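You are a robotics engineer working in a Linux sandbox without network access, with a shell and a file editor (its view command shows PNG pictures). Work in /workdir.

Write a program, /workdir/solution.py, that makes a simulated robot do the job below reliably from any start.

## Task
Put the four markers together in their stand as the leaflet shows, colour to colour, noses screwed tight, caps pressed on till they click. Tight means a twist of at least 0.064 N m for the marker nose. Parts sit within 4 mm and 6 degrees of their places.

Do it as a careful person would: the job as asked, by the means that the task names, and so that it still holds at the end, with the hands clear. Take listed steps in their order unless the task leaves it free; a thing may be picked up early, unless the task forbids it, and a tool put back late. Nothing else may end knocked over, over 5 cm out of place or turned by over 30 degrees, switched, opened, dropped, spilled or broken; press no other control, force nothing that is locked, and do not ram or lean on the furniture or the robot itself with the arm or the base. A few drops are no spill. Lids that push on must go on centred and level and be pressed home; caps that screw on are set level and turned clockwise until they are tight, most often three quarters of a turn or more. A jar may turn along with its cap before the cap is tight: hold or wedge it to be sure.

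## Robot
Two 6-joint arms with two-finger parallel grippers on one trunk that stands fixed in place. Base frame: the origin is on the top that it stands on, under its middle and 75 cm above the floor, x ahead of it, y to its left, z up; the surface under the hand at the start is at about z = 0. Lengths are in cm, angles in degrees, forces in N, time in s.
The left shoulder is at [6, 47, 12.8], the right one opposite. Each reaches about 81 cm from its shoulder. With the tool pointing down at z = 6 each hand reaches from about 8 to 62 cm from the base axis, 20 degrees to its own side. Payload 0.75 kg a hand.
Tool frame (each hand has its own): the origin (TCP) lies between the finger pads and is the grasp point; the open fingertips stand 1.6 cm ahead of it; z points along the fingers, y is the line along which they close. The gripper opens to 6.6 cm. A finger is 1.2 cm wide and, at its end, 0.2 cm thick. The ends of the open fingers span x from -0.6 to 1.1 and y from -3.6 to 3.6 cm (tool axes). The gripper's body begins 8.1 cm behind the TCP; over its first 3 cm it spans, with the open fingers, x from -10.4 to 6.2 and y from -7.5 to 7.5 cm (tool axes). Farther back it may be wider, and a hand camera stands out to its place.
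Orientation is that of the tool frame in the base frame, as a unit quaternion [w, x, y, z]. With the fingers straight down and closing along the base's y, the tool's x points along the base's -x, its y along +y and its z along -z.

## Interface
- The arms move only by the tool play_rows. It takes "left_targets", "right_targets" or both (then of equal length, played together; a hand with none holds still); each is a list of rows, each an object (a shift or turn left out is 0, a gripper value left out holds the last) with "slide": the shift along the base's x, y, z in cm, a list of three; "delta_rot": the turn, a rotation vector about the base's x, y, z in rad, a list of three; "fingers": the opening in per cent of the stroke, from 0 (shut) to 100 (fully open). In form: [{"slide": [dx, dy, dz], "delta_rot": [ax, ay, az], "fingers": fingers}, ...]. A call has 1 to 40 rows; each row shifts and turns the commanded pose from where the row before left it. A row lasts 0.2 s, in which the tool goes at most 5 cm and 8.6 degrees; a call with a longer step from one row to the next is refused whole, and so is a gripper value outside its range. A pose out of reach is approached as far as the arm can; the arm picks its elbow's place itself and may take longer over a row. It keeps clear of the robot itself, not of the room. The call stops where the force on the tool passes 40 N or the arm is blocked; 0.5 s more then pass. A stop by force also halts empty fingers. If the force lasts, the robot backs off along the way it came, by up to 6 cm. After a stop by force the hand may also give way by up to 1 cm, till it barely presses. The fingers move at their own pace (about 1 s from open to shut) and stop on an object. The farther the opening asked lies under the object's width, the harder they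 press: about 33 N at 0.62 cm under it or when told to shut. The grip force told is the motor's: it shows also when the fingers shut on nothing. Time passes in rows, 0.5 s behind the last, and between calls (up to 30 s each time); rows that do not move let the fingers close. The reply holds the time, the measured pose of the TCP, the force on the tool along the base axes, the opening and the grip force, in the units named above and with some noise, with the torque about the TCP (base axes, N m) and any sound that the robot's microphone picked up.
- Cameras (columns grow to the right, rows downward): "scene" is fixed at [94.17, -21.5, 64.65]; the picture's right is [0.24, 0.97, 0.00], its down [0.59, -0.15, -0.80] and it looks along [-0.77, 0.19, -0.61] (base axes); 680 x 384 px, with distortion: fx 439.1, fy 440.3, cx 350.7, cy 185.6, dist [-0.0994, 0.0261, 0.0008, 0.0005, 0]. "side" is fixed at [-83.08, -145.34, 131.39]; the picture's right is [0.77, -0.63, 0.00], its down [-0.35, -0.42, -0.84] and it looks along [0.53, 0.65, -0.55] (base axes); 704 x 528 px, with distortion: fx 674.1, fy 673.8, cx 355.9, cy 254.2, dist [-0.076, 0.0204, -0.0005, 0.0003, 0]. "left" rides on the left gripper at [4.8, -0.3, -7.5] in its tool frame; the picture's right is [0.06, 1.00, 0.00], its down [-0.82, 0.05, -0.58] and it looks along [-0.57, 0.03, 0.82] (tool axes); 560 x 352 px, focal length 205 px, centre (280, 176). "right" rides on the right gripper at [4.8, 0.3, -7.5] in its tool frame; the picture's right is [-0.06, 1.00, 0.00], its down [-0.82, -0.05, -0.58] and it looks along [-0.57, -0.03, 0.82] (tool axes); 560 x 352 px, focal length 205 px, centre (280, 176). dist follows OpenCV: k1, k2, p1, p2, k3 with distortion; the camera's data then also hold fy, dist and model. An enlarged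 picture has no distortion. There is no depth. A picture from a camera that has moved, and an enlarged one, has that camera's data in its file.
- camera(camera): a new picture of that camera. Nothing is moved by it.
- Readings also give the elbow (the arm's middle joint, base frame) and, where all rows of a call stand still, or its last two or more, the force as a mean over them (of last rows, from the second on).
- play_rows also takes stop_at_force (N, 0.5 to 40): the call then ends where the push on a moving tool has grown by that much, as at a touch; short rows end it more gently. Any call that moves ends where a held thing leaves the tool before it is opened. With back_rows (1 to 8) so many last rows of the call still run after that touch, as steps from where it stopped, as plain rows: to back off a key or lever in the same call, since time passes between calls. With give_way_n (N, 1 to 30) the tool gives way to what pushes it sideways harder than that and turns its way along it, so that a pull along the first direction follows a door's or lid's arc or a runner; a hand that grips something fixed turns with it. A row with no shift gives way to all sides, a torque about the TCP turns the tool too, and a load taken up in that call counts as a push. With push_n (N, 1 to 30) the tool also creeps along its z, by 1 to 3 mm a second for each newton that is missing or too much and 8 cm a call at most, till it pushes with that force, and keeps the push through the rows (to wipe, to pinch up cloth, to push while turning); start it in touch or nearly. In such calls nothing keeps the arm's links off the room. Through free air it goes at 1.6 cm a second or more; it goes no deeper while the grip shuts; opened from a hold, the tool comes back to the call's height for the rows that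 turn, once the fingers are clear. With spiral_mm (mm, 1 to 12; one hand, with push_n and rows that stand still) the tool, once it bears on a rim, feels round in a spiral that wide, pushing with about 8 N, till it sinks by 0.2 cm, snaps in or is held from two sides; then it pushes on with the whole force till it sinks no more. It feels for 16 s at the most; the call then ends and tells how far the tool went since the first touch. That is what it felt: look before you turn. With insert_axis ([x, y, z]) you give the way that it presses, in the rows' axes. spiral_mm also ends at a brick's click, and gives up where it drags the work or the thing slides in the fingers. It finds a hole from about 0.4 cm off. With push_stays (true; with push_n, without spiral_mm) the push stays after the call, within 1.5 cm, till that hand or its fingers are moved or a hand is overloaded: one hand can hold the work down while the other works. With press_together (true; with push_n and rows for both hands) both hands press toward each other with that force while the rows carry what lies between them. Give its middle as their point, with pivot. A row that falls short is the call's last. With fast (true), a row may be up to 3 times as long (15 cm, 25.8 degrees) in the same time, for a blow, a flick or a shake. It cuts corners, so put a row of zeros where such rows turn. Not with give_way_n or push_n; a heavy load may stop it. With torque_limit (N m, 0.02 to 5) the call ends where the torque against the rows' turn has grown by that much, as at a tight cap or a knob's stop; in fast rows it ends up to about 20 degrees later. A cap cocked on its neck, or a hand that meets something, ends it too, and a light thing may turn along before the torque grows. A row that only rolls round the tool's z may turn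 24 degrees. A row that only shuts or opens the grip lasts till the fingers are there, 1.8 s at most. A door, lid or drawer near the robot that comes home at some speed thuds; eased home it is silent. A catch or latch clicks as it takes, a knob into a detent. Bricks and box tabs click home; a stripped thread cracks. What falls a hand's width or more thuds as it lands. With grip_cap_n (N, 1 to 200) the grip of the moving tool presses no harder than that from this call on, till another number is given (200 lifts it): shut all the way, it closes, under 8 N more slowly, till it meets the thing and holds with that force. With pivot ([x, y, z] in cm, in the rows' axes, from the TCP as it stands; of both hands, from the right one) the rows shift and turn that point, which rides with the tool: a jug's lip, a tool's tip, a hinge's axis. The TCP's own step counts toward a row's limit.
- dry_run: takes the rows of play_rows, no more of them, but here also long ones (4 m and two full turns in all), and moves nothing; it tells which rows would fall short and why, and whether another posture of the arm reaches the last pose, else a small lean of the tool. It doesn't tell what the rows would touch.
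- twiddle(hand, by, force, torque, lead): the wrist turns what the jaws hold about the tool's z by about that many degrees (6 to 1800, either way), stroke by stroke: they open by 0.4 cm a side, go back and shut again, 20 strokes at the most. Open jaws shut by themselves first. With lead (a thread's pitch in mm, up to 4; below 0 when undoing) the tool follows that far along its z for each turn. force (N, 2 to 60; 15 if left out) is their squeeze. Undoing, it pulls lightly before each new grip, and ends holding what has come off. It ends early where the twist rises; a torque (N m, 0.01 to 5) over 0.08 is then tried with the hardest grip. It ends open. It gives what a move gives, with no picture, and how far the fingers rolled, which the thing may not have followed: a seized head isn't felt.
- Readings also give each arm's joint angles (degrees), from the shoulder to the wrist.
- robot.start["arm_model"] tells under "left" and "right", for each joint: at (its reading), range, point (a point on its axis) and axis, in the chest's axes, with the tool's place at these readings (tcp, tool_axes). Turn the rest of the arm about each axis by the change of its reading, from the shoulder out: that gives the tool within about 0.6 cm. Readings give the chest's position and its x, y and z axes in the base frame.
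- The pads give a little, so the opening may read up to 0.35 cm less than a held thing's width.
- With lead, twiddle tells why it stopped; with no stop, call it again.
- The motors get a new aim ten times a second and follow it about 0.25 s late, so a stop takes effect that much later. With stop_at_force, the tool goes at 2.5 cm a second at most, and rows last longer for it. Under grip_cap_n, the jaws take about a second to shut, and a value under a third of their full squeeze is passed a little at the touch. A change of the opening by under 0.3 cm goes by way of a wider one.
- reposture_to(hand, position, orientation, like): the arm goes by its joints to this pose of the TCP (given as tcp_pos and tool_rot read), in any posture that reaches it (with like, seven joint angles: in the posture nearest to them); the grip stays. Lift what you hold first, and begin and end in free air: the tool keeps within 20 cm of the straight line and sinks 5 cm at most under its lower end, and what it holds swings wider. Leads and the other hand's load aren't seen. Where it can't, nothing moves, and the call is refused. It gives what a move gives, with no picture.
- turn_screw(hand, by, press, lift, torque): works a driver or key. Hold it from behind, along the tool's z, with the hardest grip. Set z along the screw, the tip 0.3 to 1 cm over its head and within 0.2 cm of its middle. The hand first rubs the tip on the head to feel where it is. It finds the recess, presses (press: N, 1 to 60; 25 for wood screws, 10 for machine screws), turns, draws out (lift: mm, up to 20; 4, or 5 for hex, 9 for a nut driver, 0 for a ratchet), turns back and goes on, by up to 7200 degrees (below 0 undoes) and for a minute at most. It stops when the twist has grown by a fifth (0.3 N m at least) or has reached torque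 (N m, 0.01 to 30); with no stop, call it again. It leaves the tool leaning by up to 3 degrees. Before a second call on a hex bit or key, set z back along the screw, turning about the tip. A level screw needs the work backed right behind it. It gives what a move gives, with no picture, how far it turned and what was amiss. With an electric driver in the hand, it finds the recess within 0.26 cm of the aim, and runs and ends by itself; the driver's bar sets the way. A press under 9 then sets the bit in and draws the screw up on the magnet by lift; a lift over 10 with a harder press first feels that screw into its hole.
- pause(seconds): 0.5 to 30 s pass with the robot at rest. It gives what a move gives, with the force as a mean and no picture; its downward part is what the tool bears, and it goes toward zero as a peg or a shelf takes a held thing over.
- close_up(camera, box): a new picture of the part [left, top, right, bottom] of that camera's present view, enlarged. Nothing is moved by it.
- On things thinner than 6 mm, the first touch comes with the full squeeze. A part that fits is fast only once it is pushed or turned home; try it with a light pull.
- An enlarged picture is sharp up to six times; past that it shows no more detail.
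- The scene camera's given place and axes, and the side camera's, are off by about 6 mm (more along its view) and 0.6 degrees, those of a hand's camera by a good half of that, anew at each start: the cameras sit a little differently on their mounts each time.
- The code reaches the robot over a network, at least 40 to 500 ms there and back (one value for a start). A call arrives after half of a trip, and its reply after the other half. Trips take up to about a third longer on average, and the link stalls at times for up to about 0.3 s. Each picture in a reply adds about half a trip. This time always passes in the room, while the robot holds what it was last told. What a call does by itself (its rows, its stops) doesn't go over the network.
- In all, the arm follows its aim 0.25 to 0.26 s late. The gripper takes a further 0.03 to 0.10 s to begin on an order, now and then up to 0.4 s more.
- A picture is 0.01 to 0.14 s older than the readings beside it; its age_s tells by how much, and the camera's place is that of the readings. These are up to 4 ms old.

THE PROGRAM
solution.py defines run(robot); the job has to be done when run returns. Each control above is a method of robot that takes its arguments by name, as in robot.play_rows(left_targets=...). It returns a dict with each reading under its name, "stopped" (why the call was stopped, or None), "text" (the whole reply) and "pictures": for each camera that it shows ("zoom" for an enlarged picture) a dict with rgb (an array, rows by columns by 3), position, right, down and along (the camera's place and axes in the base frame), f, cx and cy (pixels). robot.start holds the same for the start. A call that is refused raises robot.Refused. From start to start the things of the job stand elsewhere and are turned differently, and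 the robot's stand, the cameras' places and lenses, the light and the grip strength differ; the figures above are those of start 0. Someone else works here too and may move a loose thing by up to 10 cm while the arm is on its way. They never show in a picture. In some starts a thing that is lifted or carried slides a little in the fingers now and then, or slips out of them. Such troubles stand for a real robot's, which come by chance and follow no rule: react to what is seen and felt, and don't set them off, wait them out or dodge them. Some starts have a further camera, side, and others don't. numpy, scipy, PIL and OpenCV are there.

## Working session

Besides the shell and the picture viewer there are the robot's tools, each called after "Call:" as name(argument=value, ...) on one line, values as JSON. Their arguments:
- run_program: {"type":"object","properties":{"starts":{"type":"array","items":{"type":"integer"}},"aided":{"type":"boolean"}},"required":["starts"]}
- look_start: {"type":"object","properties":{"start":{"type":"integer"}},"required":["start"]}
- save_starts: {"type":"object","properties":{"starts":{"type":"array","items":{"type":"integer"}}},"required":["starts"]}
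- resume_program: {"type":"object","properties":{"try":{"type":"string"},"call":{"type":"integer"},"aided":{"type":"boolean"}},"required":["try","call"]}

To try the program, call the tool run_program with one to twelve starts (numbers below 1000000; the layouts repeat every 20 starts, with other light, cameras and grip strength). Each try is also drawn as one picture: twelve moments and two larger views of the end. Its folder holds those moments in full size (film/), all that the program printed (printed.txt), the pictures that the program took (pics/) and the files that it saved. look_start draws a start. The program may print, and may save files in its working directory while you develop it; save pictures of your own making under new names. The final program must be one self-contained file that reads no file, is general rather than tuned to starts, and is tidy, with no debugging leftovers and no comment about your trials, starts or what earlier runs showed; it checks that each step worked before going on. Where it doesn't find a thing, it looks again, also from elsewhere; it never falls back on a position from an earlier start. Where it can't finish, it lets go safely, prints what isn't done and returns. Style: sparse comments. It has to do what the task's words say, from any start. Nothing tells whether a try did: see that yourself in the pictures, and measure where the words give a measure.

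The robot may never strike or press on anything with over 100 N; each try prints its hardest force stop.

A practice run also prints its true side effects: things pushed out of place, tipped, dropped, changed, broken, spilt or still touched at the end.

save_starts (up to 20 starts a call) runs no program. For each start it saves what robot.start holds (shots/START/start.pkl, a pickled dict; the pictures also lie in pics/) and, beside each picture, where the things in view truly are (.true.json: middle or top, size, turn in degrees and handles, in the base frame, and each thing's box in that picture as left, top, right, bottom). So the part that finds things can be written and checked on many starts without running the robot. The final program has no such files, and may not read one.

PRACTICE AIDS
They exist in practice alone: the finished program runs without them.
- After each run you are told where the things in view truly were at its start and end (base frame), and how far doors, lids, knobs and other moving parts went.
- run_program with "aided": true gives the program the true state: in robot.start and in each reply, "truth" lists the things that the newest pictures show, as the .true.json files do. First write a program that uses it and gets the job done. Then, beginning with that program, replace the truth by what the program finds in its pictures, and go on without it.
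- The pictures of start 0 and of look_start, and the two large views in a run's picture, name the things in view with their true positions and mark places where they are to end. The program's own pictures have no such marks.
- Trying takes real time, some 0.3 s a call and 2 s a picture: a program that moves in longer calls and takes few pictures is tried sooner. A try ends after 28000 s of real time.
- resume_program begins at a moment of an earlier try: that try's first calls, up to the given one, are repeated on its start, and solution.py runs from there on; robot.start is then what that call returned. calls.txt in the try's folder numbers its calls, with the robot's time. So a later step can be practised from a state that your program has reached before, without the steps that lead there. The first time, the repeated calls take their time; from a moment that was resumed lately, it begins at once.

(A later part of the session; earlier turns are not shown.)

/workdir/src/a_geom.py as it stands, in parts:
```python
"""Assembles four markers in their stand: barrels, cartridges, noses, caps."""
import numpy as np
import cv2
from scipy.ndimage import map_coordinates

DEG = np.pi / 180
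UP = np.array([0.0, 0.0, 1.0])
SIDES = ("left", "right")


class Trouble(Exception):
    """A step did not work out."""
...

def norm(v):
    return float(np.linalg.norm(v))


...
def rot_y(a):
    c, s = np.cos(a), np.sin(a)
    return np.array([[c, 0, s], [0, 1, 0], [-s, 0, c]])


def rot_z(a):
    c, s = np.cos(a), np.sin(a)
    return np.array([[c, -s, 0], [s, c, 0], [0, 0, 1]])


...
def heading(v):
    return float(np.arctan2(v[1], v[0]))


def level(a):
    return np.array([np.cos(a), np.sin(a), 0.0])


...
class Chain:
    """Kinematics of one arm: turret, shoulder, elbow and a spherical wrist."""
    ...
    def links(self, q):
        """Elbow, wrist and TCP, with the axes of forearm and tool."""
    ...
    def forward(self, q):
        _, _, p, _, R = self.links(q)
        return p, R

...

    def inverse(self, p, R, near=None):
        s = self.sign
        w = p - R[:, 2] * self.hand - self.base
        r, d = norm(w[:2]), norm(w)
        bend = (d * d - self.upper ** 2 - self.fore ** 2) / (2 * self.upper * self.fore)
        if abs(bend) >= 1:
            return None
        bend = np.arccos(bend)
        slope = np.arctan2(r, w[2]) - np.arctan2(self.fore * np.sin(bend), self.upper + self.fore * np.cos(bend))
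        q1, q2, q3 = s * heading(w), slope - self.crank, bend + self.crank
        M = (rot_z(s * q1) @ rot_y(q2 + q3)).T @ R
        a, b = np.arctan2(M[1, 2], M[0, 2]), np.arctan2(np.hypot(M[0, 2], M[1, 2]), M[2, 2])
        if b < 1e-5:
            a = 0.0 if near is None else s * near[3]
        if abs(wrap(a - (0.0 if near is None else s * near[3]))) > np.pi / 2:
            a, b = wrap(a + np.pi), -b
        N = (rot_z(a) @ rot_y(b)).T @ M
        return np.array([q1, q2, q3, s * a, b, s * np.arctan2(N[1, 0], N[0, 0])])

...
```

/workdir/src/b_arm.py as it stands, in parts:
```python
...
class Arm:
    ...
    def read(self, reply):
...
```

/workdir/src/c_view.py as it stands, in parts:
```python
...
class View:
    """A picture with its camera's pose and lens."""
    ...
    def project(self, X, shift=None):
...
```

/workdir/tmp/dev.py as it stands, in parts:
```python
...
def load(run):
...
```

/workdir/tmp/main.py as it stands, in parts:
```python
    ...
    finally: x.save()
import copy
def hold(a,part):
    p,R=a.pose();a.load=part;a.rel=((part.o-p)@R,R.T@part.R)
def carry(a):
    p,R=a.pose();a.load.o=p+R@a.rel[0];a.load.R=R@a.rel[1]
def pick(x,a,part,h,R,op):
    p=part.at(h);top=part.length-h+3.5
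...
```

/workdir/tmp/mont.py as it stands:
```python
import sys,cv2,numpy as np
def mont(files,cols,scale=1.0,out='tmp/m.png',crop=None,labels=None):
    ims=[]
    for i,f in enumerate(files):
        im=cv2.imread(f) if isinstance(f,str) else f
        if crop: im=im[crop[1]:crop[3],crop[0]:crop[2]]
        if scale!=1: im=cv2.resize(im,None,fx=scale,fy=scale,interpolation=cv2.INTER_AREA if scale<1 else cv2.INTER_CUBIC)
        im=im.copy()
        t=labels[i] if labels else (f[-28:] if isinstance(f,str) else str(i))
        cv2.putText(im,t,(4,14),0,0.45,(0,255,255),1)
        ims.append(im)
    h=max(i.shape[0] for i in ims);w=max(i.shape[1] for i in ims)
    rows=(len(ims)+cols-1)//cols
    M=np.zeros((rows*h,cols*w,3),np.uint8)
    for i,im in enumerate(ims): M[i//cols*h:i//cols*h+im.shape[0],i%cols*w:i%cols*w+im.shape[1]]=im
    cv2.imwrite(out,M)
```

View /workdir/tmp/m1.png

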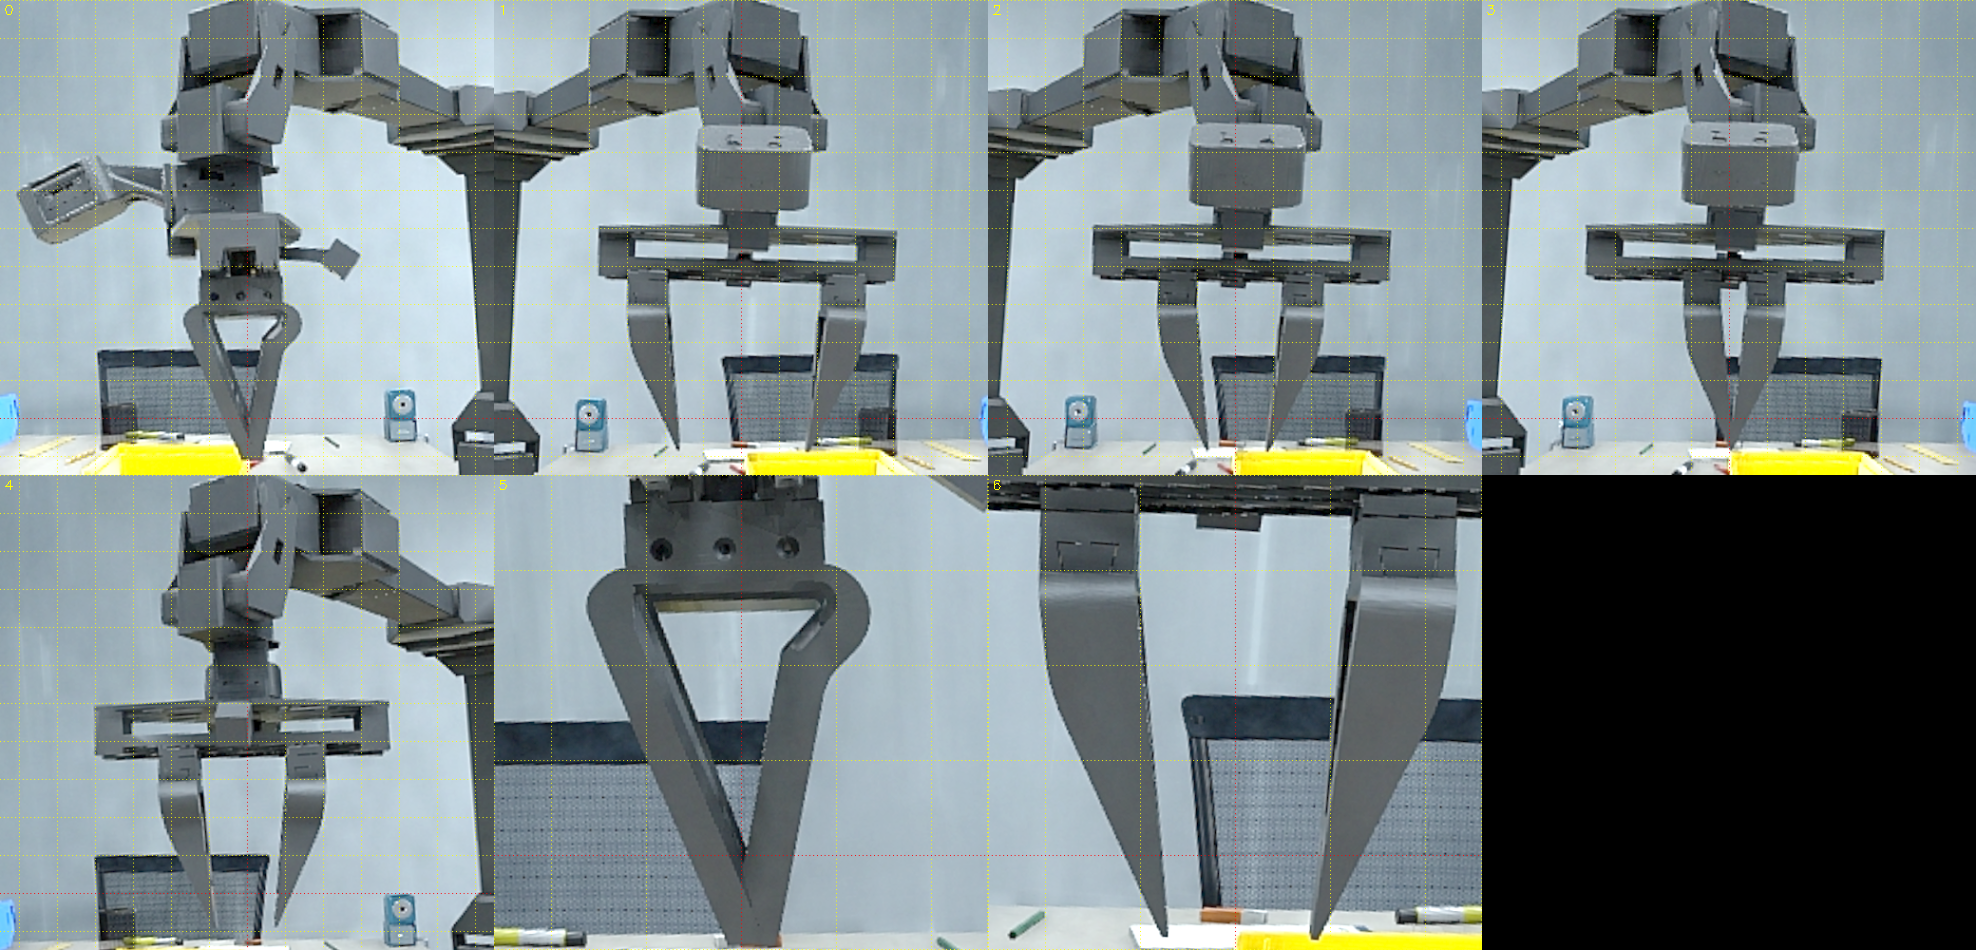

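```bash
cd /workdir; ls -l --time-style=full-iso solution.py; for s in 0 20 40 60; do ls -l --time-style=full-iso runs/016_start$s/{printed.txt,film.png,calls.txt}; ls runs/016_start$s/pics/*.png | wc -l; ls -l --time-style=full-iso runs/016_start$s/pics | sed -n '2p;$p'; done; sed -n '1,12p;100,125p' runs/016_start40/calls.txt | cut -c1-200; nproc; free -g
```

```text
-rw-r--r-- 1 agent agent 41656 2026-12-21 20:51:34.229545919 +0000 solution.py
-rw-r--r-- 1 agent agent    4047 1970-01-01 00:00:00.000000000 +0000 runs/016_start0/calls.txt
-rw-r--r-- 1 agent agent 1281771 1970-01-01 00:00:00.000000000 +0000 runs/016_start0/film.png
-rw-r--r-- 1 agent agent    5730 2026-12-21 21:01:40.545571331 +0000 runs/016_start0/printed.txt
40
-rw-r--r-- 1 agent agent    194 1970-01-01 00:00:00.000000000 +0000 000_left.json
-rw-r--r-- 1 agent agent 211700 1970-01-01 00:00:00.000000000 +0000 222_zoom.png
-rw-r--r-- 1 agent agent    4155 1970-01-01 00:00:00.000000000 +0000 runs/016_start20/calls.txt
-rw-r--r-- 1 agent agent 1179049 1970-01-01 00:00:00.000000000 +0000 runs/016_start20/film.png
-rw-r--r-- 1 agent agent    6688 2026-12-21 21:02:03.725572303 +0000 runs/016_start20/printed.txt
35
-rw-r--r-- 1 agent agent    194 1970-01-01 00:00:00.000000000 +0000 000_left.json
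-rw-r--r-- 1 agent agent 196674 1970-01-01 00:00:00.000000000 +0000 228_zoom.png
-rw-r--r-- 1 agent agent    4927 1970-01-01 00:00:00.000000000 +0000 runs/016_start40/calls.txt
-rw-r--r-- 1 agent agent 1302382 1970-01-01 00:00:00.000000000 +0000 runs/016_start40/film.png
-rw-r--r-- 1 agent agent    7131 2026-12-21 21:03:58.321577105 +0000 runs/016_start40/printed.txt
42
-rw-r--r-- 1 agent agent    195 1970-01-01 00:00:00.000000000 +0000 000_left.json
-rw-r--r-- 1 agent agent 227060 1970-01-01 00:00:00.000000000 +0000 274_zoom.png
-rw-r--r-- 1 agent agent    3862 1970-01-01 00:00:00.000000000 +0000 runs/016_start60/calls.txt
-rw-r--r-- 1 agent agent 1149195 1970-01-01 00:00:00.000000000 +0000 runs/016_start60/film.png
-rw-r--r-- 1 agent agent    5245 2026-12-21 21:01:15.737570291 +0000 runs/016_start60/printed.txt
30
-rw-r--r-- 1 agent agent    193 1970-01-01 00:00:00.000000000 +0000 000_left.json
-rw-r--r-- 1 agent agent 198286 1970-01-01 00:00:00.000000000 +0000 213_zoom.png
1 2.0 s play_rows
2 3.9 s play_rows
3 7.3 s play_rows
4 7.4 s camera
5 10.3 s play_rows
6 10.4 s camera
7 13.3 s play_rows
8 13.5 s camera
9 15.8 s play_rows
10 15.9 s camera
11 17.6 s play_rows
12 20.0 s play_rows
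100 139.8 s play_rows
101 140.6 s play_rows
102 144.8 s play_rows
103 144.9 s camera
104 146.1 s play_rows
105 147.7 s play_rows
106 149.4 s play_rows
107 150.4 s play_rows
108 151.6 s play_rows
109 156.3 s play_rows
110 156.4 s camera
111 158.0 s play_rows
112 161.8 s play_rows
113 163.5 s play_rows
114 165.1 s play_rows
115 166.1 s play_rows
116 167.4 s play_rows
117 172.1 s play_rows
118 172.2 s camera
119 173.3 s play_rows
120 177.2 s play_rows
121 178.8 s play_rows
122 180.5 s play_rows
123 181.5 s play_rows
124 182.7 s play_rows
125 187.4 s play_rows
2
               total        used        free      shared  buff/cache   available
Mem:               3           0           3           0           0           3
Swap:              0           0           0
```

```bash
cd /workdir; for r in 009_start0 009_start20 011_start0 011_start20 012_start0 012_start20 013_start0 014_start0 014_start20; do echo $r $(stat -c '%w | %y' runs/$r/printed.txt) $(tail -1 runs/$r/calls.txt) $(ls runs/$r/pics/*.png | wc -l); done; stat -c '%w | %y' runs/016*/printed.txt
```

```text
009_start0 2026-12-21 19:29:00.650849848 +0000 | 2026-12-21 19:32:56.472205206 +0000 59 141.5 s play_rows 15
009_start20 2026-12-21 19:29:00.718730365 +0000 | 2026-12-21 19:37:28.792216619 +0000 132 336.2 s close_up 30
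011_start0 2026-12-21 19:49:43.949978352 +0000 | 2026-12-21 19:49:43.949978352 +0000 120 117.9 s play_rows 4
011_start20 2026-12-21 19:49:43.529910878 +0000 | 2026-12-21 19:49:43.529910878 +0000 120 133.4 s play_rows 4
012_start0 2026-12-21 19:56:42.629595657 +0000 | 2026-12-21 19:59:57.094157694 +0000 109 118.3 s play_rows 15
012_start20 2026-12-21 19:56:41.076966965 +0000 | 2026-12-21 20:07:08.769434204 +0000 257 433.0 s close_up 35
013_start0 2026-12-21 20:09:58.209816818 +0000 | 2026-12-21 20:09:58.209816818 +0000 141 138.2 s play_rows 4
014_start0 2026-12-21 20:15:48.917456004 +0000 | 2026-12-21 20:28:15.849487310 +0000 210 369.2 s close_up 35
014_start20 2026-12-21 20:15:46.980063864 +0000 | 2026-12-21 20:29:13.189489713 +0000 241 418.6 s close_up 35
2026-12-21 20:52:16.755645566 +0000 | 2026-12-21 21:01:40.545571331 +0000
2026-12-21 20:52:15.749401690 +0000 | 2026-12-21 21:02:03.725572303 +0000
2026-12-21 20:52:17.593547736 +0000 | 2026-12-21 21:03:58.321577105 +0000
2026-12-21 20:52:15.290509372 +0000 | 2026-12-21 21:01:15.737570291 +0000
```

```bash
cd /workdir; cat > tmp/t10.py <<'E'
from dev import *
A,st,view,log=load('016_start40')
ims=[e['pic']['rgb'][...,::-1] for e in log if e['tag']=='cal']+[e['pic']['rgb'][...,::-1] for e in log if 'cap' in e['tag']]
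mont(ims,4,.85,'/workdir/tmp/m1.png')
E
cd tmp; python3 t10.py
```

```text
(no output)
```

View /workdir/tmp/m1.png

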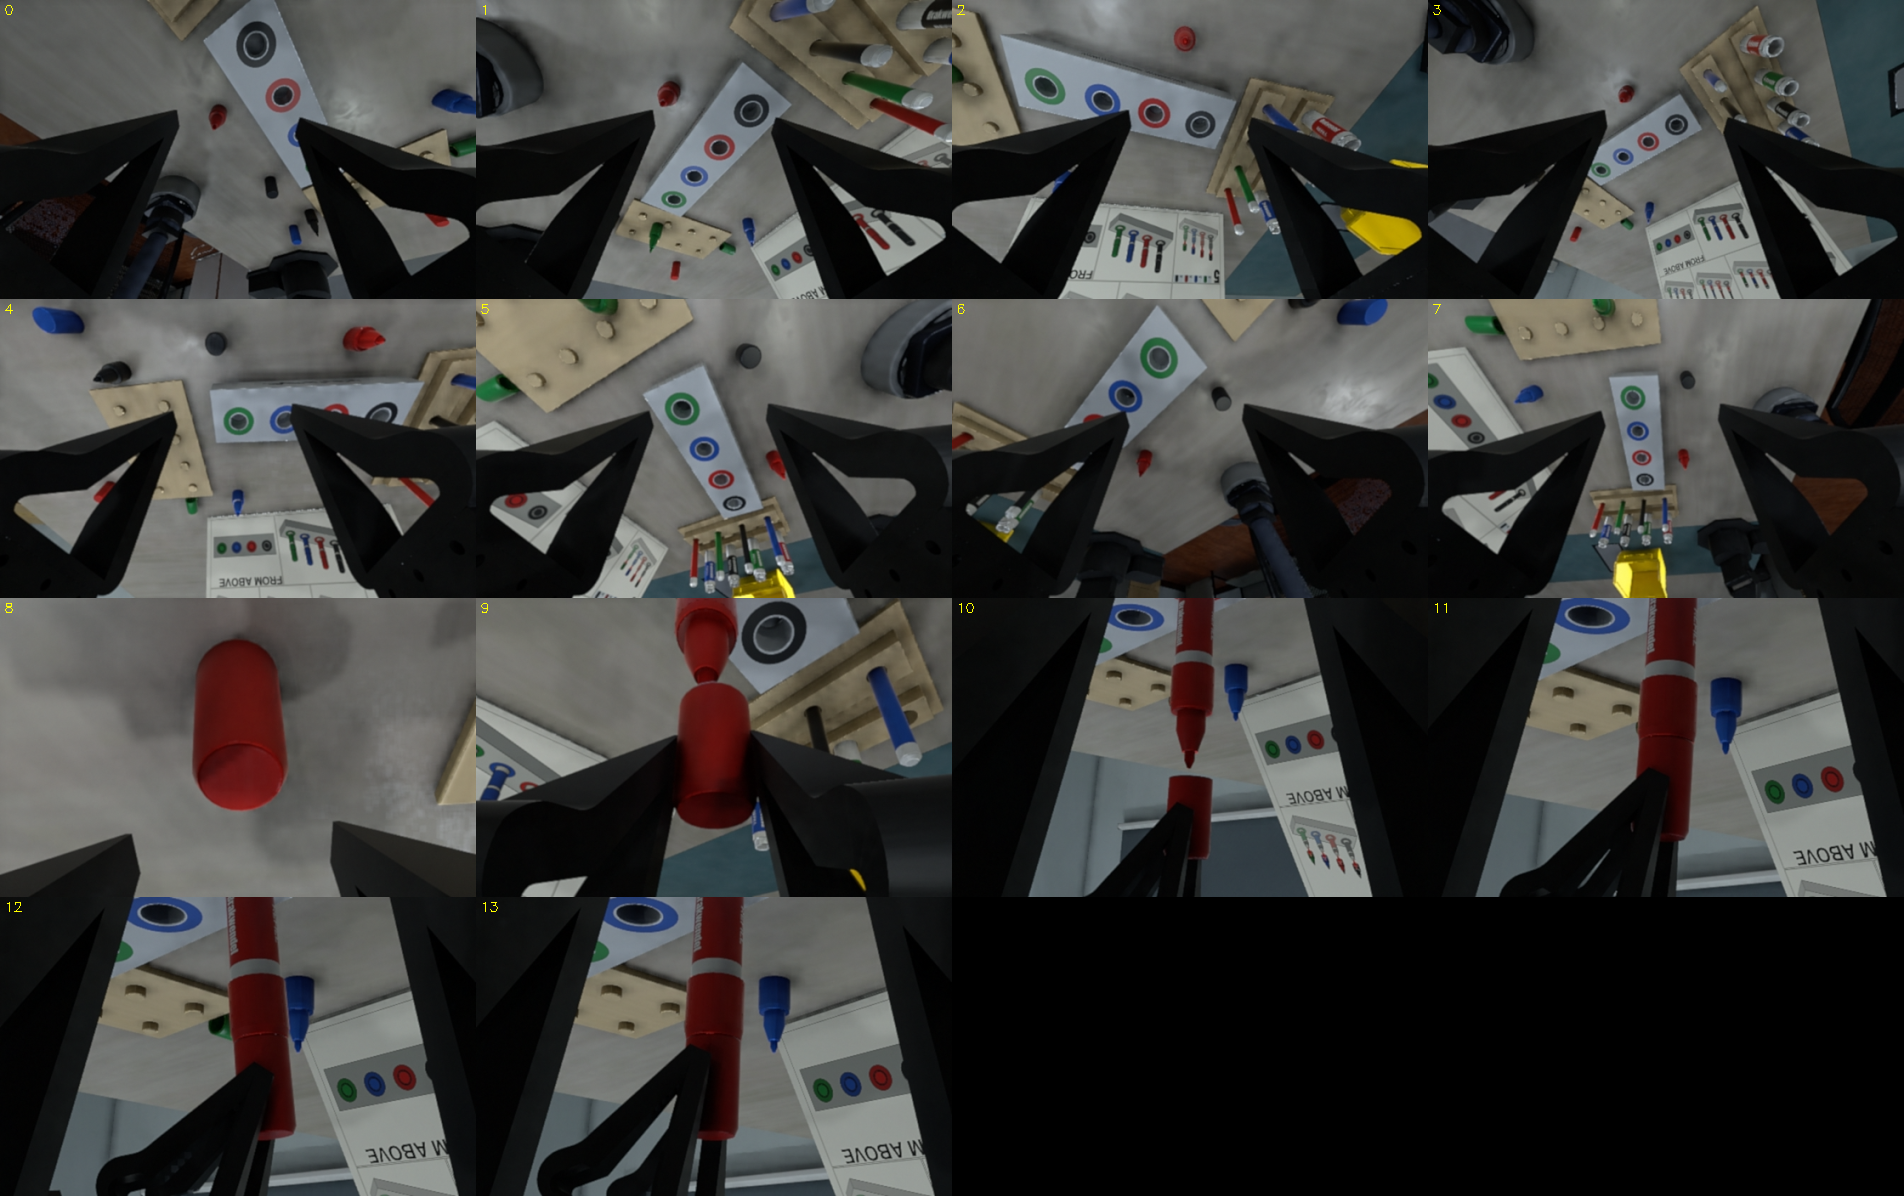

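```bash
cd /workdir; cp -r src src_old; python3 - <<'E'
import re
s=open('src/a_geom.py').read()
s=s.replace('''import numpy as np
import cv2
from scipy.ndimage import map_coordinates
''','''import copy
import itertools

import cv2
import numpy as np
''')
s=s.replace('''SIDES = ("left", "right")
''','''SIDES = ("left", "right")
COLOURS = ("red", "green", "blue", "black")
KINDS = ("barrel", "cartridge", "nose", "cap")
''')
s=s.replace('''def norm(v):
    return float(np.linalg.norm(v))
''','''def norm(v):
    return float(np.sqrt(np.vdot(v, v)))
''')
old=s[s.index('    def inverse(self'):]
new='''    def inverse(self, p, R):
        s = self.sign
        w = p - R[:, 2] * self.hand - self.base
        r, d = norm(w[:2]), norm(w)
        bend = (d * d - self.upper ** 2 - self.fore ** 2) / (2 * self.upper * self.fore)
        if abs(bend) >= 1:
            return None
        bend = np.arccos(bend)
        slope = np.arctan2(r, w[2]) - np.arctan2(self.fore * np.sin(bend), self.upper + self.fore * np.cos(bend))
        q1, q2, q3 = s * heading(w), slope - self.crank, bend + self.crank
        M = (rot_z(s * q1) @ rot_y(q2 + q3)).T @ R
        a, b = heading(M[:, 2]), np.arctan2(norm(M[:2, 2]), M[2, 2])
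        return np.array([q1, q2, q3, s * a, b, s * heading((rot_z(a) @ rot_y(b)).T @ M[:, 0])])

    def loads(self, q):
        """Lever of the hand's weight about each joint, in half metres."""
        elbow, wrist, _, fore, R = self.links(q)
        hand = 8 * R[:, 2]
        out = level(self.sign * q[0])
        moment = np.array([-hand[1], hand[0], 0])
        return np.array([0, (wrist + hand - self.base) @ out, (wrist + hand - elbow) @ out,
                         self.sign * moment @ fore[:, 2], moment @ fore[:, 1], 0]) / 50
'''
s=s.replace(old,new)
open('src/a_geom.py','w').write(s)
E
cat > tmp/t11.py <<'E'
from dev import *
d=pickle.load(open('/workdir/shots/0/start.pkl','rb'))
ns={};exec(open('/workdir/src_old/a_geom.py').read(),ns)
for side in SIDES:
    c=Chain(d,side);o=ns['Chain'](d,side)
    q=np.array([50,20,64,30,70,20])*DEG
    print(c.loads(q),o.loads(q),c.inverse(*c.forward(q))/DEG,c.crank/DEG)
E
cd tmp; python3 t11.py; cd ..; cat > tmp/t12.py <<'E'
from dev import *
ims=[]
for s in (0,3,4,9):
    d=pickle.load(open(f'/workdir/shots/{s}/start.pkl','rb'))
    for cam in ('scene','side'):
        v=View(d['pictures'][cam]);im=np.clip(v.rgb[...,::-1]*1.4,0,255).astype(np.uint8).copy()
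        im=cv2.resize(im,None,fx=2,fy=2)
        a=np.linspace(0,6.3,30)
        for c,r,z in (((0,0),7,0),((0,0),7,8),((0,0),2.5,20),((0,0),2.5,50),((6,-47),10,0),((6,-47),6,8),((6,47),10,0)):
            uv=v.project(np.c_[c[0]+r*np.cos(a),c[1]+r*np.sin(a),z+0*a])*2
            cv2.polylines(im,[uv.astype(np.int32)],True,(0,255,255))
        u=(v.project(np.array([5,-15,10.]))*2).astype(int);u=np.clip(u,(240,200),(im.shape[1]-240,im.shape[0]-200))
        ims.append(im[u[1]-200:u[1]+200,u[0]-240:u[0]+240])
mont(ims,4,1,'/workdir/tmp/m1.png')
E
cd tmp; python3 t12.py
```

```text
[ 0.    0.98  0.66 -0.07  0.06  0.  ] [-0.    0.98  0.66 -0.07  0.06 -0.  ] [50. 20. 64. 30. 70. 20.] 11.219753989615997
[ 0.    0.98  0.66 -0.07  0.06  0.  ] [-0.    0.98  0.66 -0.07  0.06 -0.  ] [50. 20. 64. 30. 70. 20.] 11.232562068835966
```

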